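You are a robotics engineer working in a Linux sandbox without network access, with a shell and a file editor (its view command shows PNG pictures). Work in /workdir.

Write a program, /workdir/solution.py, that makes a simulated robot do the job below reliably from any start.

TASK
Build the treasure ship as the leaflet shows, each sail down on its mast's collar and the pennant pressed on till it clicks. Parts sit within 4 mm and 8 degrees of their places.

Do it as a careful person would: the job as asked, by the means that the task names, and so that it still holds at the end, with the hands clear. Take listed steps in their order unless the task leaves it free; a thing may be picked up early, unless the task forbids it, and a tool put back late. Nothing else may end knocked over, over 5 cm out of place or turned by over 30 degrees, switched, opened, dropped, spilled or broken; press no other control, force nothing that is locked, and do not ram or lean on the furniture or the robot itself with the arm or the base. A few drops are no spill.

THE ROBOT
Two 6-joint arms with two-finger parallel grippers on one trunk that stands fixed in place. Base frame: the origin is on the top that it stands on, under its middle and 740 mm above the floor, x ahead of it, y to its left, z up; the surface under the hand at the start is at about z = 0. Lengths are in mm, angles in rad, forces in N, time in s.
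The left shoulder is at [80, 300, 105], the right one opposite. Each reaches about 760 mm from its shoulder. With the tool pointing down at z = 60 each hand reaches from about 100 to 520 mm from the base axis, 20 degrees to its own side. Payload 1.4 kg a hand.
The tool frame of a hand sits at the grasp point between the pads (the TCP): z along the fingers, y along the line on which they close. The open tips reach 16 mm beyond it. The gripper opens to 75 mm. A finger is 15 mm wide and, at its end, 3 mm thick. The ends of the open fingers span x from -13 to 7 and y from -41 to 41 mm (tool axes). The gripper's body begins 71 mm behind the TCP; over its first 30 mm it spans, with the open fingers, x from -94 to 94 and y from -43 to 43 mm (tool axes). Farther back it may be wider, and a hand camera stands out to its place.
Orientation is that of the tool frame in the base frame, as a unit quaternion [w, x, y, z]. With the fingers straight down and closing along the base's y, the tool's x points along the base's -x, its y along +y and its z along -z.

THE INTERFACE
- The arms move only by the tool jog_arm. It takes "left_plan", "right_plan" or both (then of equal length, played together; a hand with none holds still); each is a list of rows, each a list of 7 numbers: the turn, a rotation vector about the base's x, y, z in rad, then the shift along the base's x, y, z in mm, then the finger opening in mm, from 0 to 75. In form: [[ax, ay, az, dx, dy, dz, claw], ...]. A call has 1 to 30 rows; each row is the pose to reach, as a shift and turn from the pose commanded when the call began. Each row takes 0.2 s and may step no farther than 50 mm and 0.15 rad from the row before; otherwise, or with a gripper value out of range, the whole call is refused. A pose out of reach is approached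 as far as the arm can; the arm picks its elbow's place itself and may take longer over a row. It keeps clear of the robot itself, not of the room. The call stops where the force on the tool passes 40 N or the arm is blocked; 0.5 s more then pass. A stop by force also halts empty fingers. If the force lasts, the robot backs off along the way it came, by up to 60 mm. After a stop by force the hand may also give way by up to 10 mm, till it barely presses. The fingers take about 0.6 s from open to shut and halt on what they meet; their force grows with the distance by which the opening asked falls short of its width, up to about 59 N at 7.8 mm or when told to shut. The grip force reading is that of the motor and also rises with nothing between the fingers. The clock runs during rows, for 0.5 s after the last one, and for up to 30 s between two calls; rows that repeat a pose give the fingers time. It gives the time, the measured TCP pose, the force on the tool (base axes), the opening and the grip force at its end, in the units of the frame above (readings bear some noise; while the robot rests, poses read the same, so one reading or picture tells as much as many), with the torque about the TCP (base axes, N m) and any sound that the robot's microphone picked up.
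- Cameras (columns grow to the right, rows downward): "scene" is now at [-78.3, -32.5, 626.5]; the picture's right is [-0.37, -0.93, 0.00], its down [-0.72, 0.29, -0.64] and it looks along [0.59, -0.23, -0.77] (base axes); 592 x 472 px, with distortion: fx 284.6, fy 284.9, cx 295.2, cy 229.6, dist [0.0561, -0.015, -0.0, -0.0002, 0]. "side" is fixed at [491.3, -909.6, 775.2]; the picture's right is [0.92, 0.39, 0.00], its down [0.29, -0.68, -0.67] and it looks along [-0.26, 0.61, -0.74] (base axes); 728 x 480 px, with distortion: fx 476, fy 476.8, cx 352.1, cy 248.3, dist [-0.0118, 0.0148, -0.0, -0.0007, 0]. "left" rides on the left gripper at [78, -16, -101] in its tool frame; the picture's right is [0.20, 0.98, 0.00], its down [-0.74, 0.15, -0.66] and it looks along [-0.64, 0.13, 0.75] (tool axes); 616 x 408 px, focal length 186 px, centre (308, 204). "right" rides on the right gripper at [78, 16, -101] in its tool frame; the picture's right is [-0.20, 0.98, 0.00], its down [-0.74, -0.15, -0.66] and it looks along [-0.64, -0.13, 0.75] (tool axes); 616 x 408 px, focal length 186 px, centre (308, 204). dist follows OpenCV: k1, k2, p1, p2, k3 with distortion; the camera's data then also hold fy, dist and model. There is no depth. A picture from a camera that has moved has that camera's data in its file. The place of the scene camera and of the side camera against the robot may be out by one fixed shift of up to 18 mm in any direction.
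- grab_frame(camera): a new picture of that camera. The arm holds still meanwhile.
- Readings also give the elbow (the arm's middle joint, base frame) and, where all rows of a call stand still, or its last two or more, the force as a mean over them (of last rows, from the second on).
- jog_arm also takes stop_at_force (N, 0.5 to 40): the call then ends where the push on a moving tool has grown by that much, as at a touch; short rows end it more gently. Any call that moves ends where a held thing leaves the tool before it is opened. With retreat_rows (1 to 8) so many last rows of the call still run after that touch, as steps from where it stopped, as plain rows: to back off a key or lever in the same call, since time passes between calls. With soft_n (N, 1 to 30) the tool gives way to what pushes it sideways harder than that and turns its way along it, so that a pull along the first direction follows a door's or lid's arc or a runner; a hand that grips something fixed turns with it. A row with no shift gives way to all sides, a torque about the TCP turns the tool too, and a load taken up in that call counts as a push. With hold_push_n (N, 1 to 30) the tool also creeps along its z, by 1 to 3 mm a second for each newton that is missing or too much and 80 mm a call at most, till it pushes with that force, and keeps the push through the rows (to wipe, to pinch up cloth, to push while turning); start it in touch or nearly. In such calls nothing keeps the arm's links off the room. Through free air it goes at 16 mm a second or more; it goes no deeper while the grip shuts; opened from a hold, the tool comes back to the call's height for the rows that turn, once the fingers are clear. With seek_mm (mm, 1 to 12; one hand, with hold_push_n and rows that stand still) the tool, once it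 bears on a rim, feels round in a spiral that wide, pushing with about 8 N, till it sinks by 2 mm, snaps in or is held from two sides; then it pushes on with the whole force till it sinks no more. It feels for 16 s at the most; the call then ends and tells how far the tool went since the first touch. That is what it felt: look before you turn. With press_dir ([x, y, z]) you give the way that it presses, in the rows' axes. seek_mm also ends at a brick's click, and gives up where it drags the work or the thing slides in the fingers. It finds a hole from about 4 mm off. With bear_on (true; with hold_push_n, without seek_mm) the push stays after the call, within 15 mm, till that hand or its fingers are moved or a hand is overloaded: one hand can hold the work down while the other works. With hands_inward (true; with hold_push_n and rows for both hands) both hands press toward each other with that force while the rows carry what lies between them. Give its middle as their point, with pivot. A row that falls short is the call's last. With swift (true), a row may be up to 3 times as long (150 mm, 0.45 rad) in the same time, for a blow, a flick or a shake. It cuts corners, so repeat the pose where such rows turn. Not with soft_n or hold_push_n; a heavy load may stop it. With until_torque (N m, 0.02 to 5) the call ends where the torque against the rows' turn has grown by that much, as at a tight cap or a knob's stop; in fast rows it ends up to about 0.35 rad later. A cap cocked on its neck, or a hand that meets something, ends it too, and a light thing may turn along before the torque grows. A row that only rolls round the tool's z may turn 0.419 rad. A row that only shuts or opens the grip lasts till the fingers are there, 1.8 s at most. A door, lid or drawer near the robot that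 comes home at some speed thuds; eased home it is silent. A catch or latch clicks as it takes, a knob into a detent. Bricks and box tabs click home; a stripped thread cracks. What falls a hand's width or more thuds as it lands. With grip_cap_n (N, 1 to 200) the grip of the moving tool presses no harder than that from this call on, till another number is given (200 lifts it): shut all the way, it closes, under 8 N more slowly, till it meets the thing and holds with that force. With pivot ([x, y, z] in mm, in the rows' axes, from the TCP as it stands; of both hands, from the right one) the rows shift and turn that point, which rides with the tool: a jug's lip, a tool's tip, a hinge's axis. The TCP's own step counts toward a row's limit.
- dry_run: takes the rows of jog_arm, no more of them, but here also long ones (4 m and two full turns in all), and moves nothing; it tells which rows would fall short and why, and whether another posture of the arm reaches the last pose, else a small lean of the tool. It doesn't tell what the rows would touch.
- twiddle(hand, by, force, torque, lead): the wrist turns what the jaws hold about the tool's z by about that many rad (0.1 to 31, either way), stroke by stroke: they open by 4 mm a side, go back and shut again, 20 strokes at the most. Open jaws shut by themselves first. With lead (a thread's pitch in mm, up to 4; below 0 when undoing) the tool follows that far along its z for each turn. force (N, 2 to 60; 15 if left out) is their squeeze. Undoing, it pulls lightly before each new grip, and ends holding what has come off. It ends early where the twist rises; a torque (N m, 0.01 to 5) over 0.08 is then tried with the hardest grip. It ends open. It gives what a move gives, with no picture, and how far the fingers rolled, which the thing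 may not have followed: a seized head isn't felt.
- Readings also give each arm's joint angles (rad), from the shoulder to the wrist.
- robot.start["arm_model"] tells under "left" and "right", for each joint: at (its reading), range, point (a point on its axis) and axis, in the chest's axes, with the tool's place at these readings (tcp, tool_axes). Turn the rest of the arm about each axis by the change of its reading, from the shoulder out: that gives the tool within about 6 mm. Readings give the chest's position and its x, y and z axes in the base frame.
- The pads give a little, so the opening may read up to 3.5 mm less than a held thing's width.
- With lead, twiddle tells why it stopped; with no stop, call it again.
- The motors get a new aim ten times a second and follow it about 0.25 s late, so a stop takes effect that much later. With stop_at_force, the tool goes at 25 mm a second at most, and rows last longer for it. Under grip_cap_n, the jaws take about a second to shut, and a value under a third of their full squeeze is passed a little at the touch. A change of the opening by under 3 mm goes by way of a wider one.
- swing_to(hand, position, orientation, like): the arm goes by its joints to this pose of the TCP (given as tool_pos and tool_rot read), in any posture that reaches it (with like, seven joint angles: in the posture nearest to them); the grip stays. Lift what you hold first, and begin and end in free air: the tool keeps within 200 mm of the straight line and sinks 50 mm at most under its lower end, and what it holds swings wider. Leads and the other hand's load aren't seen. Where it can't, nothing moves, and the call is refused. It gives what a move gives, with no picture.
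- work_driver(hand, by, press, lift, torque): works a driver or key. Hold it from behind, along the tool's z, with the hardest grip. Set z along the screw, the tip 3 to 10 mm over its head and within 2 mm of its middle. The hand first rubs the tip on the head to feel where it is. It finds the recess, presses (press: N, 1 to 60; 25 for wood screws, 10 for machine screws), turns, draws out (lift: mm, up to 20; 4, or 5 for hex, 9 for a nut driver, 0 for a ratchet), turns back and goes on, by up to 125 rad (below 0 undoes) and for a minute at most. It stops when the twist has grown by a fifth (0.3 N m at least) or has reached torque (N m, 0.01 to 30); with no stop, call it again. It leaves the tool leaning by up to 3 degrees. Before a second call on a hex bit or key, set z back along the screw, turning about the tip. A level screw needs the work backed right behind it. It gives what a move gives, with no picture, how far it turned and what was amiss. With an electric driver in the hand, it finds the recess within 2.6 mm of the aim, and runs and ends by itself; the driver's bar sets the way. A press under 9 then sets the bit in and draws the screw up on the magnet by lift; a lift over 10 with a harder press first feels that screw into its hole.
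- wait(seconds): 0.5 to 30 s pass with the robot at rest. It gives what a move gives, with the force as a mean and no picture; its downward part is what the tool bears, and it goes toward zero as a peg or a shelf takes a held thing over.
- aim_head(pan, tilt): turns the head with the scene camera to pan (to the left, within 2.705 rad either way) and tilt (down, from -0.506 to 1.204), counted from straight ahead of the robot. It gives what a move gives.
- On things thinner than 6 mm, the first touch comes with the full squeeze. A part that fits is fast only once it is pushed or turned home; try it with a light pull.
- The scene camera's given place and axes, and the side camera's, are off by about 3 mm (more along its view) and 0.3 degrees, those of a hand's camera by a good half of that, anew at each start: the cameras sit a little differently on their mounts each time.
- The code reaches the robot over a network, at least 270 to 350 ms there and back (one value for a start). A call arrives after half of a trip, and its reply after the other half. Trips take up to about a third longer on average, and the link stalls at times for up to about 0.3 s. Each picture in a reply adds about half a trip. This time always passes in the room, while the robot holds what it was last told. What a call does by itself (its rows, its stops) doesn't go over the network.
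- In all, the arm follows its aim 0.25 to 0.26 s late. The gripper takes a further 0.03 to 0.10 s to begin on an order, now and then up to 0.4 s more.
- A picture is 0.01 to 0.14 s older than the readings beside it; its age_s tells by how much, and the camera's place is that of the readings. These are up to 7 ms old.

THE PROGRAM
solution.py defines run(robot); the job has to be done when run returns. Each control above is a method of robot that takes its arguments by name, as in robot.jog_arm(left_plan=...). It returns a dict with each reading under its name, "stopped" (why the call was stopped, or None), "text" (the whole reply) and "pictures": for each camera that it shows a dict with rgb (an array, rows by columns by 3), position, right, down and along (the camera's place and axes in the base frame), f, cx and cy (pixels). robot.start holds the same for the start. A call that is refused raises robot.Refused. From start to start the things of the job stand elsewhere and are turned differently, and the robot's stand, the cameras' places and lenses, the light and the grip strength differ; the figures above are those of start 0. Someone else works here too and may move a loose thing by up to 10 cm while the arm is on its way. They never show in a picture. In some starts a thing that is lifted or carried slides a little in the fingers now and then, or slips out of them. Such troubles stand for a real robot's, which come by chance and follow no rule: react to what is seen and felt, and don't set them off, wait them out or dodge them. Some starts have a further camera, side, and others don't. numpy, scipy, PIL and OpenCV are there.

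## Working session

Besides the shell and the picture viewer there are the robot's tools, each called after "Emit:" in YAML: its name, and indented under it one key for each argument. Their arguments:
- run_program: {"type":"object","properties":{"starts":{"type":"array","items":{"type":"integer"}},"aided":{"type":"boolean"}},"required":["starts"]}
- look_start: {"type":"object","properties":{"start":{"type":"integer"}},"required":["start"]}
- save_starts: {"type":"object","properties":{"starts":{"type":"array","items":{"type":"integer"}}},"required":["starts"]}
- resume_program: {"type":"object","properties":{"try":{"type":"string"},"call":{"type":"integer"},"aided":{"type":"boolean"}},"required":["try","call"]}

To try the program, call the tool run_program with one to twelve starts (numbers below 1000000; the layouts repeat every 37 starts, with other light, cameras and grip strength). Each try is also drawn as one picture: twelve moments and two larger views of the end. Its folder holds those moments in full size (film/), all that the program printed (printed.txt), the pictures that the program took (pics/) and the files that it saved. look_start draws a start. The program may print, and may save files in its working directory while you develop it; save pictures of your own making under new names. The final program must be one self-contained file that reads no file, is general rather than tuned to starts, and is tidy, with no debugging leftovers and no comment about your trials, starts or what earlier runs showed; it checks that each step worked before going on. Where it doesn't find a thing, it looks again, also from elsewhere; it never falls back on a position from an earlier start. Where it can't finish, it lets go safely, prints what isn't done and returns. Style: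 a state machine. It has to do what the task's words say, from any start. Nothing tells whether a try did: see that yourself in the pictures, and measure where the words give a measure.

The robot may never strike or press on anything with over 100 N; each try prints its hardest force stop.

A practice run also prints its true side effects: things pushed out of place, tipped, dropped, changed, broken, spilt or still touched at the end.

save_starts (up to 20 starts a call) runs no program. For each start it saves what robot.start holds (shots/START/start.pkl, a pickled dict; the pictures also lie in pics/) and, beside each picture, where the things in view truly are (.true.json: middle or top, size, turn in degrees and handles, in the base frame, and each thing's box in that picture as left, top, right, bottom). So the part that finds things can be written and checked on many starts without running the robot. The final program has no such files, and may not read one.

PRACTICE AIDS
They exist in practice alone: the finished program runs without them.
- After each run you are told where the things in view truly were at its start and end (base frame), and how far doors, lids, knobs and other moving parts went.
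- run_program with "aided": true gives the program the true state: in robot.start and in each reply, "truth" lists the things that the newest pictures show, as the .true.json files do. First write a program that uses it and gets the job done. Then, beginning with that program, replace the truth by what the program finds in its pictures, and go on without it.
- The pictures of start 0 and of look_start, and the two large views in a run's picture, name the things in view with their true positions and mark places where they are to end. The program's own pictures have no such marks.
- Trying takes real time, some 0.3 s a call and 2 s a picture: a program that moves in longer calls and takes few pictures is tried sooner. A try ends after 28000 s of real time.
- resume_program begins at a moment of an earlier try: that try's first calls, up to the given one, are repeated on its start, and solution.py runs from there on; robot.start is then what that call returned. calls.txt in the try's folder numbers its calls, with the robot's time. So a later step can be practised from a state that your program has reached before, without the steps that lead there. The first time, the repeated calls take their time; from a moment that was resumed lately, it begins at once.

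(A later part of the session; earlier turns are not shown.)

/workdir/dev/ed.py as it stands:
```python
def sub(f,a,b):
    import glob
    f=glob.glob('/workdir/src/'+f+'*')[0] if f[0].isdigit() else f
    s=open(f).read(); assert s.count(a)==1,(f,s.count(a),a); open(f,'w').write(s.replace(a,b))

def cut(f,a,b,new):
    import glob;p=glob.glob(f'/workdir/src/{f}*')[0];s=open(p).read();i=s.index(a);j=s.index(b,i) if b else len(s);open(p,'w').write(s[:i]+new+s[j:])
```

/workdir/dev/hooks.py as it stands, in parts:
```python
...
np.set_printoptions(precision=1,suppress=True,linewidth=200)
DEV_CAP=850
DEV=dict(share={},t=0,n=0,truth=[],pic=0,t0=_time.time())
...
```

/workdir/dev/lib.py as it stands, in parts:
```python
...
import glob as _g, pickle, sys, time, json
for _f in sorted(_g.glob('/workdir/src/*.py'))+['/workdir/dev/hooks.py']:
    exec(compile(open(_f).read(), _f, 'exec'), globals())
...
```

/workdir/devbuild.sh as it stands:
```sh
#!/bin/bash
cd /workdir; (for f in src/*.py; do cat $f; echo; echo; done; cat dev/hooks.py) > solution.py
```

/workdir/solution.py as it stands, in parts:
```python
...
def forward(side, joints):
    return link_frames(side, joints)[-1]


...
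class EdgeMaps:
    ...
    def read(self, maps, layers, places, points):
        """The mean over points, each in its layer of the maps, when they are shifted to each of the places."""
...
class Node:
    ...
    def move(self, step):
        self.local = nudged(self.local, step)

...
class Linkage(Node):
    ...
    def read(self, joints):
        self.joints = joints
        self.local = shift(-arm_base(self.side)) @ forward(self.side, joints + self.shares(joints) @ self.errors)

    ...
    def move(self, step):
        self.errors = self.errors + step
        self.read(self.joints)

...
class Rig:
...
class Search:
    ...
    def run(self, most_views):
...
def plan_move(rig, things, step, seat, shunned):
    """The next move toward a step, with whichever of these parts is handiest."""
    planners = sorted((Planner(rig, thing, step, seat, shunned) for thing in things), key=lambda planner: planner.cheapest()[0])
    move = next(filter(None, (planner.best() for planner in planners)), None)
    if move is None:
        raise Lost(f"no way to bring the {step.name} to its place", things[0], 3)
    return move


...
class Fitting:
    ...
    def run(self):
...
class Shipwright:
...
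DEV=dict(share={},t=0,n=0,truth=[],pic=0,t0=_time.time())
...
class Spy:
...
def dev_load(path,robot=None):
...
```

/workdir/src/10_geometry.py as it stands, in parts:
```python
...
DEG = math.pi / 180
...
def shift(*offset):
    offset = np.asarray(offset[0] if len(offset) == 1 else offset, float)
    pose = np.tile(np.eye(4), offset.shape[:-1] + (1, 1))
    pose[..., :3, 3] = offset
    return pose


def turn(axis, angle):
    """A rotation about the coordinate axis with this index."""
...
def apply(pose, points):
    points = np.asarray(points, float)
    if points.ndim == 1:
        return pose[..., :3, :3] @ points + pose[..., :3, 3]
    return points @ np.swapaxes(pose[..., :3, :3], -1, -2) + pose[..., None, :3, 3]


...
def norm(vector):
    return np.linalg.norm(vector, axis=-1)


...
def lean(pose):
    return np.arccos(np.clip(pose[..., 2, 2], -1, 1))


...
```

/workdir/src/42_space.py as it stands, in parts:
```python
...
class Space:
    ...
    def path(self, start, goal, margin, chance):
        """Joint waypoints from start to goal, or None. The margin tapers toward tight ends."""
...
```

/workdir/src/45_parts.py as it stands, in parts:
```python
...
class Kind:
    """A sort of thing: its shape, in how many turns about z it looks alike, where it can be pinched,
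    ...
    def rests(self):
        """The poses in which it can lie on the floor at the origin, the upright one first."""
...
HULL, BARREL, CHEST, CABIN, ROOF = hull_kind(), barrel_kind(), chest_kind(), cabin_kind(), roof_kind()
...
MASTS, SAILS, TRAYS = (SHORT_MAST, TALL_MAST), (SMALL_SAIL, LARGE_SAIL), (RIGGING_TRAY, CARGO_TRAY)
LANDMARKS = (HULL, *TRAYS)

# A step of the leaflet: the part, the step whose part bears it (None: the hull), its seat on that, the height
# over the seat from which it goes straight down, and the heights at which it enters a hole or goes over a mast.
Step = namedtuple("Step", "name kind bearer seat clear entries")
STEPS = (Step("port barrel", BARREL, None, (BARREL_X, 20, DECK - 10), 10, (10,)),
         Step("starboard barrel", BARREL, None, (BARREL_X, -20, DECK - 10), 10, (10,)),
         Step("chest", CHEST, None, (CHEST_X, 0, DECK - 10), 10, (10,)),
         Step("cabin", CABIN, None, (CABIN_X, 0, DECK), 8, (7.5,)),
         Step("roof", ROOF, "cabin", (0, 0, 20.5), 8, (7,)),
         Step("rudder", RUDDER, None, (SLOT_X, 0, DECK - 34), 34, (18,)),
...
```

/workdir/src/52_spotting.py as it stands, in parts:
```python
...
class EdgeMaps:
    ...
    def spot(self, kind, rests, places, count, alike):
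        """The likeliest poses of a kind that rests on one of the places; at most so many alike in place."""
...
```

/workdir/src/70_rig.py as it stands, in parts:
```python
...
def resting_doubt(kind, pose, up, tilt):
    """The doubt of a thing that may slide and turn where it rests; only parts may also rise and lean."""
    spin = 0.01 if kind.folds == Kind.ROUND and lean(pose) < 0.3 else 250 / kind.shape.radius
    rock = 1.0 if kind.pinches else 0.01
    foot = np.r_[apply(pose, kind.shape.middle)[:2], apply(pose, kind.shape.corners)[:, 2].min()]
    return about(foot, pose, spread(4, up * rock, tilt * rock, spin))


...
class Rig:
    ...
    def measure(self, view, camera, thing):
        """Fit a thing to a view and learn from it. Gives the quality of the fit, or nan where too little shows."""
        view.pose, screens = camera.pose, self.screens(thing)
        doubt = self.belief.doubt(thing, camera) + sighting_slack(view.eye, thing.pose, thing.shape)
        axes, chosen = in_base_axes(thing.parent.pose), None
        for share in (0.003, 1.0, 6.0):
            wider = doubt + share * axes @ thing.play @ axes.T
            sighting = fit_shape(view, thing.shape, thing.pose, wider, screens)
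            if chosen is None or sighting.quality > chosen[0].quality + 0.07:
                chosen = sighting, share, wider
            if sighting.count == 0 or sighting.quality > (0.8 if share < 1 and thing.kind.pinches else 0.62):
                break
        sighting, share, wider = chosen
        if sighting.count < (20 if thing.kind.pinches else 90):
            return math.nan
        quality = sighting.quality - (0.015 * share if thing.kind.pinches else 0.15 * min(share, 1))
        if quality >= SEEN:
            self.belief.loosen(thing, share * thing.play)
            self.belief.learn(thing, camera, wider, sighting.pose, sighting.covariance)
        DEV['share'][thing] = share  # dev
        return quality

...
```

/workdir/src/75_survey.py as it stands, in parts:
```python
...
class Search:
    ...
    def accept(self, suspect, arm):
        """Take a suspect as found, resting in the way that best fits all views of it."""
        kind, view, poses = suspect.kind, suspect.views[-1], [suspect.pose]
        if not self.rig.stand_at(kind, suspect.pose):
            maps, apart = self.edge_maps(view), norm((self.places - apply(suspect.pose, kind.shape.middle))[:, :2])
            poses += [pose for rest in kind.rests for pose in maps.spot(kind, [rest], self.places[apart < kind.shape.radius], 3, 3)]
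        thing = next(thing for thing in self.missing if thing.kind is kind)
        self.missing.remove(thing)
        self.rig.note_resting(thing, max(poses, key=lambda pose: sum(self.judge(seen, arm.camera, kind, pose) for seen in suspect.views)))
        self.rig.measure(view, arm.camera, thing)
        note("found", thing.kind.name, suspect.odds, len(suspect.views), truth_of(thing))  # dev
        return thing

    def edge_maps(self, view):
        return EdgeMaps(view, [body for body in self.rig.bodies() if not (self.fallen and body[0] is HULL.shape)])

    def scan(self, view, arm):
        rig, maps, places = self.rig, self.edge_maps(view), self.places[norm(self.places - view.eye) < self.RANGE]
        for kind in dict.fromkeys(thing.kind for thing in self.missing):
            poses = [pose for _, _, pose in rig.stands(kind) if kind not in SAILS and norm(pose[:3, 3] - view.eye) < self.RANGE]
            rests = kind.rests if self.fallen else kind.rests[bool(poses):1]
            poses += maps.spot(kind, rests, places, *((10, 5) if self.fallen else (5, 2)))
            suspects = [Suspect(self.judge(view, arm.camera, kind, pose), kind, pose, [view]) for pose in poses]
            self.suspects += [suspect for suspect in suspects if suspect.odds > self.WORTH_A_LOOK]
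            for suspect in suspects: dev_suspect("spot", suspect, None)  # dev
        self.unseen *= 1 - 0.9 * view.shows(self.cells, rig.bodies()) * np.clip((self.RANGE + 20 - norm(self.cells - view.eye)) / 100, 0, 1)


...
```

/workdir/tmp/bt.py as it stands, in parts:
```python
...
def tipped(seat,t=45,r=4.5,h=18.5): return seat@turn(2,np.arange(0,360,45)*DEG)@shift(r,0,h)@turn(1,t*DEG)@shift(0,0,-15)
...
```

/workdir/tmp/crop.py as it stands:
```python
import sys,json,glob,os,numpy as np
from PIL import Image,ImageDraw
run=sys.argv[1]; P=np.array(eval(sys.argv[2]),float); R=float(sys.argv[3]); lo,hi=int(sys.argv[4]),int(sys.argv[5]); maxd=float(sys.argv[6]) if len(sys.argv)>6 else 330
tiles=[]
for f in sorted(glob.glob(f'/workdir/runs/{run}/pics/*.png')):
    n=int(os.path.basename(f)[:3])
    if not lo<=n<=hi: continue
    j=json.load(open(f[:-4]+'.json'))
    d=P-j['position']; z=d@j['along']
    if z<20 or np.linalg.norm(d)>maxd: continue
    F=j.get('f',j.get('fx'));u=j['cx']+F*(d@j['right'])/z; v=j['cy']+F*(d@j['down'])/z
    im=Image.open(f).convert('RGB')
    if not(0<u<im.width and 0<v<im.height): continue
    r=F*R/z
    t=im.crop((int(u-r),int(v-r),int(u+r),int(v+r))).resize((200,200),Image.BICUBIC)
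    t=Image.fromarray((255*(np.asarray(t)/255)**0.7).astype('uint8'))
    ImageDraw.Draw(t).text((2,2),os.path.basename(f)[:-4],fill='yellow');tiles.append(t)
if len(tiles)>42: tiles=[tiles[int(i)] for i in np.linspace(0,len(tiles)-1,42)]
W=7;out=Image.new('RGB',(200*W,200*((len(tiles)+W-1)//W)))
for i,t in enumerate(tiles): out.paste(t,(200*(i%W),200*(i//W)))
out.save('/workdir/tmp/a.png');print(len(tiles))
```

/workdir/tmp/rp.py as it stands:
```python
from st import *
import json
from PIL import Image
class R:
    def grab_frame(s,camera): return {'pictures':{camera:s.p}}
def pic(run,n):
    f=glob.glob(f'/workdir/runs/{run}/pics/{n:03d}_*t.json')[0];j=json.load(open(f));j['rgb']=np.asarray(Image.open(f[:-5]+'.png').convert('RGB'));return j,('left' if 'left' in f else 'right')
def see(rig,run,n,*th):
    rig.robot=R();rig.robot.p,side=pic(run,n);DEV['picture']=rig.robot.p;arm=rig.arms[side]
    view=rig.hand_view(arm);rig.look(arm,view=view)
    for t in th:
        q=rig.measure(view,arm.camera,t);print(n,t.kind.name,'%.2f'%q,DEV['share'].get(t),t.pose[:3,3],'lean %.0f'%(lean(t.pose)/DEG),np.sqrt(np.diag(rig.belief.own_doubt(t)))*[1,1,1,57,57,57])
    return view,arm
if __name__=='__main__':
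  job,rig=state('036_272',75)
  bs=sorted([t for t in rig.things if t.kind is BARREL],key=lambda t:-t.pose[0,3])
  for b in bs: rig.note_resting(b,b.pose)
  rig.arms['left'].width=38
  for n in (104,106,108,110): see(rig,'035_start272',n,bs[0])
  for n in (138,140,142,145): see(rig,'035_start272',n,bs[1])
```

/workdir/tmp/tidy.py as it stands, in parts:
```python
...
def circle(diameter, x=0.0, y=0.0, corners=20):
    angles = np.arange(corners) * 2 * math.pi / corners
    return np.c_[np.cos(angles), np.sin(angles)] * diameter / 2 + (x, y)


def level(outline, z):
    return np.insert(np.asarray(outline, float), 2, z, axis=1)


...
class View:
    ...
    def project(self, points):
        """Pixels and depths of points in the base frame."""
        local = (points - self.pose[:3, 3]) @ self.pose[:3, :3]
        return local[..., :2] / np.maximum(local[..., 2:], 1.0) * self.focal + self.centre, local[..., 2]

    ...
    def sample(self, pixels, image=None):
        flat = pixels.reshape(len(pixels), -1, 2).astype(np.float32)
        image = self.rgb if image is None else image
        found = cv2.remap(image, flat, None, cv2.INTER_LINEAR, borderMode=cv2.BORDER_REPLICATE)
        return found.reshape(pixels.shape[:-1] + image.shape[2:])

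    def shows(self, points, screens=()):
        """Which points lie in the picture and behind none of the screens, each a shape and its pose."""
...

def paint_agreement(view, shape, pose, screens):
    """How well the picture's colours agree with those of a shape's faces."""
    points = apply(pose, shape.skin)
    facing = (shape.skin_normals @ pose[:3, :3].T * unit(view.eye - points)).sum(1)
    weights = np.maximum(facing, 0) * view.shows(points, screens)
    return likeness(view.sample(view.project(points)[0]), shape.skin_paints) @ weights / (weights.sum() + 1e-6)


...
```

```bash
cd /workdir; cat > tmp/e.py <<'E'
import sys; sys.path.insert(0,'/workdir/dev')
from ed import *
sub('45',"""LANDMARKS = (HULL, *TRAYS)
""","""LANDMARKS = (HULL, *TRAYS)
BARREL_LID = level(np.vstack([circle(diameter, corners=2 * diameter) for diameter in (4, 8, 12)]), BARREL.shape.high[2])
TIPPED_IN_WELL = turn(2, np.arange(0, 360, 30) * DEG) @ shift(4.5, 0, 18.5) @ turn(1, 45 * DEG) @ shift(-BARREL.shape.middle)
""")
sub('50',"""def paint_agreement(""","""def is_plain(view, patch, pose, screens):
    \"\"\"Whether a flat patch is free of lines, or else hidden.\"\"\"
    patch = patch[view.shows(apply(pose, patch), screens)]
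    if len(patch) < 30:
        return True
    (x, y, _), shades = patch.T, np.log(view.sample(view.project(apply(pose, patch))[0]).mean(1) + 8)
    shading = np.c_[np.ones_like(x), x, y, x * x, x * y, y * y]
    return np.std(shades - shading @ np.linalg.lstsq(shading, shades, rcond=None)[0]) < 0.085


def paint_agreement(""")
sub('70',"""    \"\"\"The doubt of a thing that may slide and turn where it rests; only parts may also rise and lean.\"\"\"
    spin = 0.01 if kind.folds == Kind.ROUND and lean(pose) < 0.3 else 250 / kind.shape.radius
    rock = 1.0 if kind.pinches else 0.01
""","""    \"\"\"The doubt of a thing that may slide and turn where it rests. Parts may also rise and, save a standing barrel, lean.\"\"\"
    spin = 0.01 if kind.folds == Kind.ROUND and lean(pose) < 0.3 else 250 / kind.shape.radius
    tilt = 0.2 if kind is BARREL and lean(pose) < 0.3 else tilt
    rock = 1.0 if kind.pinches else 0.01
""")
sub('70',"""            return math.nan
        quality = sighting.quality - (0.015""","""            return math.nan
        if thing.kind is BARREL and thing.parent in self.things and not is_plain(view, BARREL_LID, sighting.pose, screens):
            return 0.0  # Hoops show where the lid should be.
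        quality = sighting.quality - (0.015""")
sub('75',"""        kind, view, poses = suspect.kind, suspect.views[-1], [suspect.pose]
""","""        kind, view = suspect.kind, suspect.views[-1]
        poses = [suspect.pose] + [pose for pose in self.tipped(kind) if norm((pose - suspect.pose)[:3, 3]) < 25]
""")
sub('75',"""    def edge_maps(self, view):""","""    def tipped(self, kind):
        \"\"\"The poses in which a barrel may hang in one of its wells.\"\"\"
        return [pose for thing in self.rig.things for step in STEPS if self.fallen and thing.kind is HULL and step.kind is kind is BARREL
                for pose in thing.pose @ shift(step.seat) @ TIPPED_IN_WELL]

    def edge_maps(self, view):""")
sub('75',"""            poses += maps.spot(kind, rests, places, *((10, 5) if self.fallen else (5, 2)))
""","""            poses += maps.spot(kind, rests, places, *((10, 5) if self.fallen else (5, 2))) + self.tipped(kind)
""")
E
python tmp/e.py; grep -n -A32 "def spot" src/52_spotting.py | tail -14
cat dev/lib.py | head -20
```

```text
81-                near = likely[tiles == tile]
82-                scores = self.scores(shape, pose, near)
83-                found.append((scores.max(), shift(near[scores.argmax()]) @ pose))
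84-        chosen = []
85-        for score, pose in sorted(found, key=lambda item: -item[0])[:200]:
86-            rivals = sum(norm(apply(pose, shape.middle) - apply(other, shape.middle)) < 0.7 * shape.radius for other in chosen)
87-            if score > 0.2 and rivals < alike and len(chosen) < count:
88-                chosen.append(pose)
89-        return chosen
90-
91-
92-def evenly(weights, count):
93-    """So many indices, spread in proportion to the weights."""
94-    return np.searchsorted(np.cumsum(weights), (np.arange(count) + 0.5) / count * weights.sum())
import os
os.environ.setdefault('OMP_NUM_THREADS','1');os.environ.setdefault('OPENBLAS_NUM_THREADS','1')
import glob as _g, pickle, sys, time, json
for _f in sorted(_g.glob('/workdir/src/*.py'))+['/workdir/dev/hooks.py']:
    exec(compile(open(_f).read(), _f, 'exec'), globals())
KINDS={k.name:k for k in list(globals().values()) if isinstance(k,Kind)}
def read_q(r,side):
    q=np.array(r[side+'_joint angles'])[[0,1,3,4,5,6]]; q[4]-=math.pi/2
    if side=='left': q[[0,4,5]]*=-1
    return q
def read_T(r,side):
    w,x,y,z=r[side+'_tool_rot']; return make_pose(r[side+'_tool_pos'],Rotation.from_quat([x,y,z,w]).as_matrix())
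```

```bash
cd /workdir; (cd tmp; python rp.py); ./devbuild.sh; sed -i 's/^DEV_CAP=850/DEV_CAP=240/' solution.py; cat >> solution.py <<'E'

_take,_mh,_choose=take,Rig.measure_held,Shipwright.choose
def take(rig,move,rise):
    DEV['spoil']=False;_take(rig,move,rise);DEV['takes']=DEV.get('takes',0)+1
    if DEV['takes']==1:
        t=move.thing;top=apply(t.local,29.5*Z);t.local=shift(top)@turn(1,-17*DEG)@shift(-top)@t.local;DEV['spoil']=True
Rig.measure_held=lambda s,v,a: 0.6 if DEV.get('spoil') else _mh(s,v,a)
def choose(s):
    assert len(s.checked)<2,'barrels done'
    return _choose(s)
Shipwright.choose=choose
E
python -c "import solution"
```

```text
104 barrel 0.52 0.003 [306.  262.3   8. ] lean 0 [1.4 1.2 0.3 0.2 0.2 0. ]
106 barrel 0.61 0.003 [305.9 262.5   8. ] lean 0 [1.3 1.1 0.3 0.2 0.2 0. ]
108 barrel 0.60 0.003 [305.9 262.5   8. ] lean 0 [1.4 1.2 0.3 0.2 0.2 0. ]
110 barrel 0.58 0.003 [306.  262.5   8. ] lean 0 [1.4 1.2 0.3 0.2 0.2 0. ]
138 barrel 0.55 0.003 [ 62.8 174.2   0. ] lean 1 [1.3 1.4 0.3 0.2 0.2 0. ]
140 barrel 0.40 0.003 [ 62.7 174.2  -0. ] lean 1 [1.3 1.4 0.3 0.2 0.2 0. ]
142 barrel 0.43 0.003 [ 62.7 174.1  -0. ] lean 1 [1.3 1.4 0.3 0.2 0.2 0. ]
145 barrel 0.54 0.003 [ 62.9 173.8   0.1] lean 1 [1.3 1.4 0.3 0.2 0.2 0. ]
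```

Emit:
run_program:
  starts: [272,180]
  aided: true

```text
start 272: the program ran to its end; ended at 430 s after 141 calls; force stops 0; side effects: none; picture: runs/037_start272/film.png
truly, at the start (base frame, mm): ship hull middle [232.0, 23.0, 29.0], turned -117.0 degrees; short mast middle [425.0, -198.0, 81.0], turned -89.0 degrees; small sail middle [315.0, -468.0, 37.0], turned 77.0 degrees; tall mast middle [427.0, -268.0, 108.0], turned -89.0 degrees; large sail middle [347.0, -232.0, 58.0], turned -89.0 degrees; short mast middle [428.0, -338.0, 81.0], turned -89.0 degrees; small sail middle [57.0, -111.0, 37.0], turned 26.0 degrees; ship cabin middle [388.0, -51.0, 14.0], turned 129.0 degrees; cabin roof middle [157.0, 404.0, 13.0], turned -178.0 degrees; treasure chest middle [388.0, 51.0, 15.0], turned 51.0 degrees; barrel middle [63.0, 177.0, 15.0], turned -159.0 degrees; barrel middle [305.0, 265.0, 23.0], turned -127.0 degrees; rudder middle [395.0, 383.0, 36.0], turned -90.0 degrees; masthead pennant middle [307.0, -195.0, 21.0], turned -114.0 degrees; ship rigging tray middle [342.0, -269.0, 13.0], turned -89.0 degrees; ship cargo tray middle [325.0, 325.0, 12.0], turned -90.0 degrees
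truly, at the end (base frame, mm): ship hull middle [232.0, 23.0, 29.0], turned -117.0 degrees; short mast middle [425.0, -198.0, 81.0], turned -89.0 degrees; small sail middle [315.0, -468.0, 37.0], turned 77.0 degrees; tall mast middle [427.0, -268.0, 108.0], turned -89.0 degrees; large sail middle [347.0, -232.0, 58.0], turned -89.0 degrees; short mast middle [428.0, -338.0, 81.0], turned -89.0 degrees; small sail middle [57.0, -111.0, 37.0], turned 26.0 degrees; ship cabin middle [388.0, -51.0, 14.0], turned 129.0 degrees; cabin roof middle [157.0, 404.0, 13.0], turned -178.0 degrees; treasure chest middle [388.0, 51.0, 15.0], turned 51.0 degrees; barrel middle [190.0, -16.0, 45.0], turned 100.0 degrees; barrel middle [225.0, -35.0, 45.0], turned -34.0 degrees; rudder middle [395.0, 383.0, 36.0], turned -90.0 degrees; masthead pennant middle [307.0, -195.0, 21.0], turned -114.0 degrees; ship rigging tray middle [342.0, -269.0, 13.0], turned -89.0 degrees; ship cargo tray middle [325.0, 325.0, 12.0], turned -90.0 degrees
cut off: barrels done

start 180: the program ran to its end; ended at 418 s after 137 calls; force stops 0; side effects: none; picture: runs/037_start180/film.png
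truly, at the start (base frame, mm): ship hull middle [217.0, -19.0, 29.0], turned -154.0 degrees; short mast middle [410.0, -265.0, 81.0], turned -90.0 degrees; small sail middle [226.0, -280.0, 45.0], turned -114.0 degrees; tall mast middle [410.0, -335.0, 108.0], turned -90.0 degrees; large sail middle [331.0, -298.0, 58.0], turned -90.0 degrees; short mast middle [410.0, -405.0, 81.0], turned -90.0 degrees; small sail middle [167.0, -170.0, 37.0], turned -135.0 degrees; ship cabin middle [412.0, 56.0, 14.0], turned 113.0 degrees; cabin roof middle [258.0, 358.0, 21.0], turned 79.0 degrees; treasure chest middle [601.0, 247.0, 15.0], turned 142.0 degrees; barrel middle [216.0, 206.0, 23.0], turned 57.0 degrees; barrel middle [217.0, 295.0, 23.0], turned 92.0 degrees; rudder middle [374.0, 309.0, 36.0], turned -102.0 degrees; masthead pennant middle [348.0, -552.0, 13.0], turned 154.0 degrees; ship rigging tray middle [325.0, -335.0, 13.0], turned -90.0 degrees; ship cargo tray middle [293.0, 268.0, 12.0], turned -102.0 degrees
truly, at the end (base frame, mm): ship hull middle [217.0, -19.0, 29.0], turned -154.0 degrees; short mast middle [410.0, -265.0, 81.0], turned -90.0 degrees; small sail middle [226.0, -280.0, 45.0], turned -114.0 degrees; tall mast middle [410.0, -335.0, 108.0], turned -90.0 degrees; large sail middle [331.0, -298.0, 58.0], turned -90.0 degrees; short mast middle [410.0, -405.0, 81.0], turned -90.0 degrees; small sail middle [167.0, -170.0, 37.0], turned -135.0 degrees; ship cabin middle [412.0, 56.0, 14.0], turned 113.0 degrees; cabin roof middle [258.0, 358.0, 21.0], turned 79.0 degrees; barrel middle [177.0, -61.0, 45.0], turned 24.0 degrees; barrel middle [159.0, -26.0, 45.0], turned -167.0 degrees; rudder middle [374.0, 309.0, 36.0], turned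 -102.0 degrees; masthead pennant middle [348.0, -552.0, 13.0], turned 154.0 degrees; ship cargo tray middle [293.0, 268.0, 12.0], turned -102.0 degrees; ship rigging tray middle [325.0, -335.0, 13.0], turned -90.0 degrees; treasure ship leaflet middle [608.0, -20.0, 133.0], turned -89.0 degrees
cut off: barrels done
```

```bash
cd /workdir; for s in 272 180; do W=170 ./lg 037_$s 55 250 "barrel|lower|BLOCK|SETB|found" | sed 's/| hull[^|]*//; s/| rig[^|]*//; s/| cargo[^|]*//' | tail -62; echo; done
```

```text
57/211 found small sail 0.56 2 e1.0,-3.4,-0.0 y0 t0/0 z0
60/221 found barrel 0.61 2 e1.0,-1.9,0.0 y0 t0/0 z0
74/269 found roof 0.62 2 e-0.7,-0.9,0.0 y0 t0/0 z0
74/269 ===== move barrel left w 20 at [-1.5 0. 32. ] [ 0. 0. -1.] pitch [0, 0] from [307. 262. 8.] LAST [226. -37. 30.] 33
74/269 STATE fetch port barrel
77/290 look l | barrel 0.54 e1.7,-2.5,0.0 y0 t0/0 z8
79/294 look l | barrel 0.52 e1.6,-2.6,0.0 y0 t0/0 z8
81/298 look l | barrel 0.54 e1.5,-2.5,0.1 y0 t0/0 z8
83/302 look l | barrel 0.62 e1.5,-2.5,0.1 y0 t0/0 z8
85/304 look l | barrel 0.59 e1.8,-2.7,-0.2 y0 t0/0 z8
87/308 look l | barrel 0.68 e1.4,-2.1,0.1 y0 t0/0 z45
87/308 STATE fit port barrel
89/314 look l | barrel 0.60 e5.0,-0.1,-0.1 y0 t1/16 z54
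91/318 look l | barrel 0.60 e5.0,-0.6,-0.2 y0 t0/17 z49
93/321 look l | barrel 0.60 e5.3,-0.6,-0.0 y0 t0/17 z43
94/325 lower 3 [-0. -1.2 9.1 -0.7 0.2 0. ]
94/325 BLOCKED 9.14 10
97/329 look l | barrel 0.60 e5.2,-0.3,-0.7 y0 t0/17 z41
99/334 look l | barrel 0.60 e5.3,-0.5,-0.5 y0 t0/17 z42
100/334 look r | barrel 0.86* e1.8,-2.7,0.6 y0 t15/17 z42
103/343 look l | barrel 0.60 e2.0,-3.3,1.1 y0 t0/2 z44
104/347 lower 3 [ 0.3 0.5 3. -0.1 -0.1 0.1]
105/350 lower -6 [ 0.5 -0.4 1.3 -0.6 -0.4 0.1]
108/356 STATE check port barrel
109/356 look l | barrel 0.53 e2.1,-2.3,-0.1 y0 t0/0 z30
109/356 STATE choose port barrel
114/374 ===== move barrel left w 20 at [ 7.1 0. 33.8] [-0.3 0. -1. ] pitch [15, 15] from [ 64. 175. 0.] LAST [191. -19. 30.] -177
114/374 STATE fetch starboard barrel
116/380 look l | barrel 0.57 e0.8,-2.0,0.0 y0 t0/0 z0
118/384 look l | barrel 0.56 e0.4,-2.2,0.0 y0 t0/0 z0
120/388 look l | barrel 0.49 e0.1,-2.3,0.0 y0 t0/0 z0
122/392 look l | barrel 0.46 e0.1,-2.6,0.0 y0 t0/0 z0
124/395 look l | barrel 0.49 e-0.3,-2.5,-0.4 y0 t0/0 z0
126/398 look l | barrel 0.47 e-0.0,-2.9,-0.2 y0 t0/0 z38
126/398 STATE fit starboard barrel
128/403 look l | barrel 0.54 e1.4,-2.4,-2.7 y0 t0/1 z60
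130/407 look l | barrel 0.54 e1.9,-2.0,-2.8 y0 t0/1 z55
132/411 look l | barrel 0.54 e2.0,-1.7,-3.0 y0 t0/1 z49
134/414 look l | barrel 0.57 e1.7,-2.2,-3.0 y0 t0/1 z48
135/418 lower 3 [ 0.5 -0.7 4.6 -0.3 0. 0.3]
136/421 lower -6 [ 0.7 -0.3 -2.9 -0.4 -0.1 -0.2]
137/423 lower -12 [ 0.9 -0.5 -3.2 -0.5 -0.8 -0.3]
140/430 STATE check starboard barrel
141/430 look l | barrel 0.78 e1.3,-1.5,-0.1 y0 t0/0 z30
141/430 STATE choose starboard barrel

70/259 found chest 0.74 2 e1.9,3.1,-0.5 y1 t1/0 z0
72/275 ===== move barrel left w 20 at [-1.5 0. 32. ] [ 0. 0. -1.] pitch [0, 0] from [217. 206. 8.] LAST [180. -62. 30.] -168
72/275 STATE fetch port barrel
75/285 look l | barrel 0.54 e0.8,0.3,0.0 y0 t0/0 z8
77/289 look l | barrel 0.58 e0.7,0.3,0.1 y0 t0/0 z8
79/293 look l | barrel 0.58 e0.7,0.4,0.0 y0 t0/0 z8
81/297 look l | barrel 0.60 e0.7,0.4,0.0 y0 t0/0 z8
83/300 look l | barrel 0.66 e0.3,0.1,-1.1 y0 t0/0 z9
85/303 look l | barrel 0.78 e1.1,-0.6,-0.3 y0 t0/0 z46
85/303 STATE fit port barrel
88/309 look l | barrel 0.60 e-2.7,-1.9,-1.2 y0 t0/17 z54
90/313 look l | barrel 0.60 e-2.1,-1.3,-2.3 y0 t0/17 z51
92/317 look l | barrel 0.60 e-1.9,-1.6,-1.8 y0 t0/17 z44
93/320 lower 3 [ 0.3 -0.3 7.7 -0.3 -0.3 -0.2]
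93/320 BLOCKED 7.74 10
96/325 look l | barrel 0.60 e-2.8,-1.3,-2.3 y0 t0/17 z44
98/330 look l | barrel 0.60 e-2.8,-1.5,-2.3 y0 t0/17 z44
99/330 look r | barrel 0.85* e2.0,-0.3,0.1 y0 t15/17 z44
102/340 look l | barrel 0.60 e2.5,0.0,0.3 y0 t0/2 z45
103/344 lower 3 [-0.3 0.9 3.4 0.1 -0. 0.1]
104/346 lower -6 [ 0.6 -0.1 0.4 -0.4 -0.3 0.1]
107/353 STATE check port barrel
108/353 look l | barrel 0.60 e2.0,-0.1,-0.1 y0 t0/0 z30
108/353 STATE choose port barrel
113/369 ===== move barrel left w 20 at [-1.5 0. 32. ] [ 0. 0. -1.] pitch [0, 0] from [218. 295. 8.] LAST [162. -26. 30.] 27
113/369 STATE fetch starboard barrel
115/375 look l | barrel 0.53 e1.3,-0.3,0.1 y0 t0/0 z8
117/379 look l | barrel 0.55 e1.2,-0.2,0.1 y0 t0/0 z8
119/382 look l | barrel 0.58 e1.2,-0.2,0.1 y0 t0/0 z8
121/387 look l | barrel 0.59 e1.2,-0.2,0.0 y0 t0/0 z8
123/390 look l | barrel 0.58 e0.6,-0.5,-0.4 y0 t0/0 z8
125/393 look l | barrel 0.69 e1.4,-0.8,-0.3 y0 t0/0 z46
125/393 STATE fit starboard barrel
127/398 look l | barrel 0.83 e2.8,0.5,0.2 y0 t0/0 z57
129/401 look l | barrel 0.80 e3.1,0.2,-0.6 y0 t0/0 z52
131/405 look l | barrel 0.83 e2.6,0.6,-0.5 y0 t0/0 z46
132/408 lower 3 [ 0.1 1.2 2.4 0.2 -0.1 0.1]
133/411 lower -6 [ 0.5 -0.1 -0.1 -0.2 -0.1 -0.1]
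136/418 STATE check starboard barrel
137/418 look l | barrel 0.62 e2.7,-0.4,-0.2 y0 t0/0 z30
137/418 STATE choose starboard barrel
```

```bash
cd /workdir; ./devbuild.sh; sed -i 's/^DEV_CAP=850/DEV_CAP=420/' solution.py; python - <<'E'
import base64,zlib
b=base64.b64encode(zlib.compress(open('/workdir/runs/037_start272/states/140.pkl','rb').read())).decode();print(len(b))
open('/workdir/solution.py','a').write('''
_choose=Shipwright.choose
def choose(s):
    assert len(s.checked)<2 and s.step.kind is BARREL,'barrels done'
    return _choose(s)
Shipwright.choose=choose
def _run(robot):
    import base64,zlib
    open('s.pkl','wb').write(zlib.decompress(base64.b64decode(%r)))
    job,state=dev_load('s.pkl',Spy(robot));DEV['n']=140;job.checked=set()
    for arm in job.rig.arms.values():
        arm.read(robot.start);arm.aim=arm.linkage.joints;arm.command=forward(arm.side,arm.aim)
    job.survey=job.check;job.run()
'''%b)
E
python -c "import solution"
```

```text
274076
```

Emit:
resume_program:
  try: "035_start272"
  call: 130
  aided: true

```text
start 272: the program ran to its end; ended at 1071 s after 275 calls; force stops 0; side effects: none; picture: runs/038_start272/film.png
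truly, at the start (base frame, mm): ship hull middle [232.0, 23.0, 29.0], turned -117.0 degrees; short mast middle [425.0, -198.0, 81.0], turned -89.0 degrees; small sail middle [315.0, -468.0, 37.0], turned 77.0 degrees; tall mast middle [427.0, -268.0, 108.0], turned -89.0 degrees; large sail middle [347.0, -232.0, 58.0], turned -89.0 degrees; short mast middle [428.0, -338.0, 81.0], turned -89.0 degrees; small sail middle [57.0, -111.0, 37.0], turned 26.0 degrees; ship cabin middle [388.0, -51.0, 14.0], turned 129.0 degrees; cabin roof middle [157.0, 404.0, 13.0], turned -178.0 degrees; treasure chest middle [388.0, 51.0, 15.0], turned 51.0 degrees; barrel middle [63.0, 177.0, 15.0], turned -159.0 degrees; barrel middle [305.0, 265.0, 23.0], turned -127.0 degrees; rudder middle [395.0, 383.0, 36.0], turned -90.0 degrees; masthead pennant middle [307.0, -195.0, 21.0], turned -114.0 degrees; ship rigging tray middle [342.0, -269.0, 13.0], turned -89.0 degrees; ship cargo tray middle [325.0, 325.0, 12.0], turned -90.0 degrees
truly, at the end (base frame, mm): ship hull middle [232.0, 25.0, 29.0], turned -118.0 degrees; short mast middle [425.0, -198.0, 81.0], turned -89.0 degrees; small sail middle [315.0, -468.0, 37.0], turned 77.0 degrees; tall mast middle [427.0, -268.0, 108.0], turned -89.0 degrees; large sail middle [347.0, -232.0, 58.0], turned -89.0 degrees; short mast middle [428.0, -338.0, 81.0], turned -89.0 degrees; small sail middle [57.0, -111.0, 37.0], turned 26.0 degrees; ship cabin middle [388.0, -51.0, 14.0], turned 129.0 degrees; cabin roof middle [157.0, 404.0, 13.0], turned -178.0 degrees; treasure chest middle [238.0, 37.0, 45.0], turned -118.0 degrees; barrel middle [189.0, -14.0, 45.0], turned 115.0 degrees; barrel middle [228.0, -30.0, 48.0],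 turned -51.0 degrees; rudder middle [395.0, 383.0, 36.0], turned -90.0 degrees; masthead pennant middle [307.0, -195.0, 21.0], turned -114.0 degrees; ship cargo tray middle [325.0, 325.0, 12.0], turned -90.0 degrees; ship rigging tray middle [342.0, -269.0, 13.0], turned -89.0 degrees
check: the barrel isn't seen where it should be
check: the barrel isn't seen where it should be
fit: the right hand can't get there
fit: the right hand can't get there
fit: the right hand can't get there
fit: the right hand can't get there
fit: the right hand can't get there
fit: the right hand can't get there
fit: the right hand can't get there
cut off: barrels done
```

```bash
cd /workdir; ls runs | tail -2; W=170 ./lg 038_272 55 450 "barrel|lower|BLOCK|SETB|found|grasp" | sed 's/| hull[^|]*//; s/| rig[^|]*//; s/| cargo[^|]*//' | head -100
```

```text
037_start272
038_start272
140/0 STATE check starboard barrel
141/0 look l | barrel 0.00 e6.0,-2.1,-4.0 y0 t0/81 z35
143/449 look l | barrel 0.00 e6.1,-2.2,-4.0 y0 t0/81 z35
145/454 look l | barrel 0.00 e6.2,-2.3,-4.0 y0 t0/81 z35
145/454 SETBACK the barrel isn't seen where it should be
145/454 STATE recover starboard barrel
146/454 look l | barrel 0.00 e6.3,-2.3,-4.0 y0 t0/81 z35
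148/460 look l | barrel 0.00 e6.3,-2.4,-4.0 y0 t0/81 z35
150/463 look l | barrel 0.00 e6.3,-2.3,-4.0 y0 t0/81 z35
155/474 found barrel 0.73 2 e2.4,-2.6,1.6 y0 t83/81 z35
157/479 look l | barrel 0.83 e2.2,-2.1,0.2 y0 t82/81 z35
157/479 STATE choose starboard barrel
157/479 STATE check port barrel
158/479 look l | barrel 0.00 e-2.2,-5.1,-4.0 y0 t0/75 z31
160/483 look l | barrel 0.00 e-2.1,-5.1,-4.0 y0 t0/75 z31
162/485 look l | barrel 0.00 e-2.0,-5.0,-4.0 y0 t0/75 z31
162/485 SETBACK the barrel isn't seen where it should be
162/485 STATE recover port barrel
163/485 look l | barrel 0.00 e-2.0,-5.1,-4.0 y0 t0/75 z31
166/492 look l | barrel 0.00 e-2.2,-5.0,-4.0 y0 t0/75 z31
169/497 look l | barrel 0.00 e-2.2,-5.0,-4.0 y0 t0/75 z31
174/511 found barrel 0.55 2 e1.2,-2.8,-1.8 y0 t105/75 z31
176/517 look l | barrel 0.80 e1.7,-2.3,-0.8 y0 t105/75 z31
176/517 STATE choose port barrel
179/535 ===== move barrel right w 20 at [-9.5 0. 31.9] [ 0.9 0. -0.5] pitch [23, 60] from [202. -19. 47.] LAST [227. -37. 30.] 48
179/535 STATE fetch port barrel
182/544 look r | barrel 0.87 e2.0,-2.1,0.2 y0 t82/81 z35
184/548 look r | barrel 0.87 e2.1,-2.0,0.4 y0 t81/81 z35
186/552 look r | barrel 0.86 e2.2,-2.0,0.4 y0 t81/81 z35
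188/556 look r | barrel 0.87 e2.1,-2.0,0.5 y0 t81/81 z35
190/560 look r | barrel 0.89 e2.1,-2.0,0.5 y0 t81/81 z35
191/563 grasp [-0.6 -0.5 0.1] 18.7 20
192/563 look r | barrel 0.88 e2.3,-2.0,0.9 y0 t81/81 z35
194/566 look r | barrel 0.87 e2.4,-2.2,1.7 y0 t81/81 z71
194/566 STATE fit port barrel
194/566 SETBACK the right hand can't get there
194/566 STATE recover port barrel
197/576 look r | barrel 0.87 e0.3,-4.9,3.8 y0 t89/88 z29
199/580 look r | barrel 0.86 e0.8,-3.9,3.1 y0 t90/89 z8
200/584 lower 2 [ 0.9 -0.2 3.9 -0.2 0.2 0.1]
201/586 lower -5 [ 0.4 -0.5 3.2 -0.7 0.6 0.5]
205/593 look r | barrel 0.92 e1.7,-4.4,-0.2 y0 t90/90 z-1
205/593 STATE choose port barrel
205/593 ===== move barrel right w 20 at [ 9.5 0. 31.9] [-0.9 0. -0.5] pitch [31, 60] from [ 169. -601. 10.] LAST [227. -37. 30.] -132
205/593 STATE fetch port barrel
207/607 look r | barrel 0.90 e2.8,-4.2,-0.1 y0 t90/90 z-1
209/610 look r | barrel 0.89 e2.4,-4.0,-0.1 y0 t90/90 z-1
211/614 look r | barrel 0.86 e2.5,-3.8,-0.1 y0 t90/90 z-1
213/618 look r | barrel 0.85 e2.6,-3.7,-0.1 y0 t90/90 z-1
214/621 grasp [ 0.6 -0.4 1. ] 18.6 20
215/621 look r | barrel 0.85 e2.2,-3.5,0.5 y0 t90/90 z-2
217/624 look r | barrel 0.89 e2.5,-3.4,0.8 y0 t91/90 z34
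217/624 STATE fit port barrel
217/624 SETBACK the right hand can't get there
217/624 STATE recover port barrel
219/627 look r | barrel 0.85 e1.4,-3.1,1.1 y0 t90/89 z32
221/631 look r | barrel 0.87 e1.3,-2.7,1.6 y0 t90/89 z10
222/634 lower 2 [-0.2 -0.4 2. -0. -0.1 0.1]
223/637 lower -5 [-0.7 -1.2 1.4 -0.4 0.5 0.3]
227/643 look r | barrel 0.90 e1.8,-2.6,-0.2 y0 t90/90 z-4
227/643 STATE choose port barrel
227/643 ===== move barrel right w 20 at [ 9.5 0. 31.9] [-0.9 0. -0.5] pitch [30, 60] from [ 169. -605. 10.] LAST [227. -37. 30.] -132
227/643 STATE fetch port barrel
229/657 look r | barrel 0.88 e2.3,-3.5,-0.2 y0 t90/90 z-4
231/661 look r | barrel 0.87 e1.8,-3.5,-0.1 y0 t91/90 z-4
233/665 look r | barrel 0.87 e2.1,-3.2,-0.1 y0 t91/90 z-4
235/669 look r | barrel 0.85 e2.1,-3.2,-0.1 y0 t91/90 z-4
236/671 grasp [ 0.3 -0.1 0. ] 18.5 20
237/671 look r | barrel 0.85 e1.9,-3.2,0.1 y0 t91/90 z-4
239/674 look r | barrel 0.89 e2.2,-3.0,0.6 y0 t91/90 z33
239/674 STATE fit port barrel
239/674 SETBACK the right hand can't get there
239/674 STATE recover port barrel
241/677 look r | barrel 0.83 e1.6,-2.4,1.5 y0 t90/89 z32
243/681 look r | barrel 0.85 e1.9,-2.7,1.2 y0 t90/89 z9
244/684 lower 2 [-0.7 -0.6 2.2 0.1 0.1 0. ]
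245/687 lower -5 [-1.6 -1.3 1. -0.4 0.5 0.1]
249/693 look r | barrel 0.91 e1.6,-2.7,-0.2 y0 t90/90 z-4
249/693 STATE choose port barrel
249/693 ===== move barrel right w 20 at [ 9.5 0. 31.9] [-0.9 0. -0.5] pitch [31, 60] from [ 170. -608. 10.] LAST [227. -37. 30.] -132
249/693 STATE fetch port barrel
251/711 look r | barrel 0.91 e1.9,-2.8,-0.2 y0 t90/90 z-4
253/714 look r | barrel 0.90 e1.6,-2.9,-0.2 y0 t90/90 z-4
255/718 look r | barrel 0.88 e1.8,-2.7,-0.2 y0 t90/90 z-4
257/722 look r | barrel 0.86 e1.9,-2.7,-0.1 y0 t90/90 z-4
258/725 grasp [-0.5 -0.6 0.9] 18.9 20
259/725 look r | barrel 0.86* e2.0,-3.0,-0.9 y0 t90/92 z-4
261/728 look r | barrel 0.88 e2.2,-2.6,-0.3 y0 t90/92 z33
261/728 STATE fit port barrel
261/728 SETBACK the right hand can't get there
261/728 STATE recover port barrel
263/731 look r | barrel 0.87 e1.9,-4.5,0.2 y0 t90/91 z33
265/735 look r | barrel 0.85 e2.6,-4.2,-0.6 y0 t90/91 z13
266/738 lower 2 [-0.6 0.7 2. -0.1 0.1 0. ]
267/741 lower -5 [-0.5 -1.6 0.2 -0.9 -0. -0.2]
271/747 look r | barrel 0.86 e2.5,-4.2,-0.2 y0 t91/90 z-2
271/747 STATE choose port barrel
271/747 ===== move barrel right w 20 at [ 9.5 0. 31.9] [-0.9 0. -0.5] pitch [31, 60] from [ 171. -609. 10.] LAST [226. -37. 30.] -132
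271/747 STATE fetch port barrel
273/764 look r | barrel 0.85 e1.8,-4.2,-0.2 y0 t91/90 z-2
```

```bash
cd /workdir; W=170 ./lg 038_272 330 450 "barrel|lower|BLOCK|SETB|found|grasp" | sed 's/| hull[^|]*//; s/| rig[^|]*//; s/| cargo[^|]*//' | grep -v "look" | tail -28;  cat > tmp/e.py <<'E'
import sys; sys.path.insert(0,'/workdir/dev')
from ed import *
sub('45',"turn(1, 45 * DEG) @ shift(-BARREL","turn(1, 75 * DEG) @ shift(-BARREL")
sub('80',"""    \"\"\"The next move toward a step, with whichever of these parts is handiest.\"\"\"
""","""    \"\"\"The next move toward a step, with whichever of these parts lies across the seat, or else is handiest.\"\"\"
    things = [thing for thing in things if norm(thing.middle - seat[:3, 3]) < 30] or things
""")
E
python tmp/e.py; tail -14 solution.py > tmp/harness.py; head -c 200 tmp/harness.py; ./devbuild.sh; sed -i 's/^DEV_CAP=850/DEV_CAP=300/' solution.py; cat tmp/harness.py >> solution.py; python -c "import solution"
```

```text
332/886 lower 2 [-0.7 0. 1.6 0.1 0.1 0.1]
333/888 lower -5 [-1.5 -1.2 0.8 -0.4 0.5 0.1]
337/895 STATE choose port barrel
337/895 ===== move barrel right w 20 at [ 9.4 0. 25.7] [-0.9 0. -0.5] pitch [31, 60] from [ 169. -607. 10.] LAST [191. -19. 30.] -72
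337/895 STATE fetch starboard barrel
346/922 grasp [-0.1 -0.1 0.1] 18.9 20
349/925 STATE fit starboard barrel
361/953 lower 3 [-0.1 0.6 7.8 0.7 0. 0. ]
361/953 BLOCKED 7.79 10
373/980 lower 3 [-1.6 2.1 8. 0.7 0. 0.3]
373/980 BLOCKED 8.03 10
377/988 lower 3 [-2.1 0.8 8.1 0.6 0.3 0.2]
377/988 BLOCKED 8.09 10
381/996 lower 3 [-0.1 1.3 4.3 0.4 -0.1 0.1]
382/999 lower -6 [-1.3 2.7 -0.2 1. 0.2 0.4]
385/1006 STATE check starboard barrel
386/1006 STATE choose starboard barrel
399/1038 grasp [-0.3 -1.1 1.1] 39.5 40
410/1061 lower 3 [ 0.7 -1. 3.3 -0.4 -0.3 -0. ]
411/1064 lower -6 [ 0.6 -1. -0. -0.6 -0.4 0.1]
    except AssertionError as e: print('cut off:',e)

_choose=Shipwright.choose
def choose(s):
    assert len(s.checked)<2 and s.step.kind is BARREL,'barrels done'
    return _choose(s)
Shipwright.choo
```

Emit:
resume_program:
  try: "035_start272"
  call: 130
  aided: true

```text
start 272: the program ran to its end; ended at 656 s after 97 calls; force stops 0; side effects: none; picture: runs/039_start272/film.png
truly, at the start (base frame, mm): ship hull middle [232.0, 23.0, 29.0], turned -117.0 degrees; short mast middle [425.0, -198.0, 81.0], turned -89.0 degrees; small sail middle [315.0, -468.0, 37.0], turned 77.0 degrees; tall mast middle [427.0, -268.0, 108.0], turned -89.0 degrees; large sail middle [347.0, -232.0, 58.0], turned -89.0 degrees; short mast middle [428.0, -338.0, 81.0], turned -89.0 degrees; small sail middle [57.0, -111.0, 37.0], turned 26.0 degrees; ship cabin middle [388.0, -51.0, 14.0], turned 129.0 degrees; cabin roof middle [157.0, 404.0, 13.0], turned -178.0 degrees; treasure chest middle [388.0, 51.0, 15.0], turned 51.0 degrees; barrel middle [63.0, 177.0, 15.0], turned -159.0 degrees; barrel middle [305.0, 265.0, 23.0], turned -127.0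 degrees; rudder middle [395.0, 383.0, 36.0], turned -90.0 degrees; masthead pennant middle [307.0, -195.0, 21.0], turned -114.0 degrees; ship rigging tray middle [342.0, -269.0, 13.0], turned -89.0 degrees; ship cargo tray middle [325.0, 325.0, 12.0], turned -90.0 degrees
truly, at the end (base frame, mm): ship hull middle [233.0, 20.0, 29.0], turned -116.0 degrees; short mast middle [425.0, -198.0, 81.0], turned -89.0 degrees; small sail middle [315.0, -468.0, 37.0], turned 77.0 degrees; tall mast middle [427.0, -268.0, 108.0], turned -89.0 degrees; large sail middle [347.0, -232.0, 58.0], turned -89.0 degrees; short mast middle [428.0, -338.0, 81.0], turned -89.0 degrees; small sail middle [57.0, -111.0, 37.0], turned 26.0 degrees; ship cabin middle [388.0, -51.0, 14.0], turned 129.0 degrees; cabin roof middle [157.0, 404.0, 13.0], turned -178.0 degrees; treasure chest middle [388.0, 51.0, 15.0], turned 51.0 degrees; barrel middle [191.0, -20.0, 45.0], turned -159.0 degrees; barrel middle [227.0, -37.0, 45.0], turned -97.0 degrees; rudder middle [395.0, 383.0, 36.0], turned -90.0 degrees; masthead pennant middle [307.0, -195.0, 21.0], turned -114.0 degrees; ship cargo tray middle [325.0, 325.0, 12.0], turned -90.0 degrees; ship rigging tray middle [342.0, -269.0, 13.0], turned -89.0 degrees
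check: the barrel isn't seen where it should be
check: the barrel isn't seen where it should be
cut off: barrels done
```

```bash
cd /workdir; W=170 ./lg 039_272 55 450 "barrel|lower|BLOCK|SETB|found|grasp" | sed 's/| hull[^|]*//; s/| rig[^|]*//; s/| cargo[^|]*//' | grep -v " look " | head -70
```

```text
140/0 STATE check starboard barrel
145/454 SETBACK the barrel isn't seen where it should be
145/454 STATE recover starboard barrel
155/474 found barrel 0.74 2 e2.4,-2.1,1.1 y0 t83/81 z35
157/479 STATE choose starboard barrel
157/479 STATE check port barrel
162/485 SETBACK the barrel isn't seen where it should be
162/485 STATE recover port barrel
174/511 found barrel 0.58 2 e1.4,-2.6,2.1 y0 t77/75 z31
176/519 STATE choose port barrel
179/530 ===== move barrel left w 20 at [-9.4 0. 25.7] [ 0.9 0. -0.5] pitch [16, 60] from [218. -41. 45.] LAST [227. -37. 30.] -42
179/530 STATE fetch port barrel
188/551 grasp [-0.4 -0.8 0.7] 18.8 20
191/554 STATE fit port barrel
200/574 lower 3 [-0.1 0.1 3.2 0.2 -0. 0.3]
201/576 lower -6 [ 2. -1.5 -0.2 -0.7 -0.7 0.4]
204/583 STATE check port barrel
205/583 STATE choose port barrel
208/595 ===== move barrel left w 20 at [ 9.4 0. 25.7] [-0.9 0. -0.5] pitch [23, 60] from [202. -19. 47.] LAST [191. -18. 30.] 93
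208/595 STATE fetch starboard barrel
218/619 grasp [-0.2 -0.1 -0. ] 18.7 20
221/622 STATE fit starboard barrel
232/646 lower 3 [ 0.8 0.5 3.9 -0. 0. 0.2]
233/648 lower -6 [ 1.2 -2.7 0.3 -0.9 -0.5 -0.2]
236/655 STATE check starboard barrel
237/655 STATE choose starboard barrel
```

```bash
cd /workdir; python tmp/crop.py 035_start276 "(412,279,36)" 70 100 520 260; cp tmp/a.png tmp/b.png; python tmp/crop.py 035_start283 "(400,-228,45)" 55 200 480 260
```

```text
12
41
```

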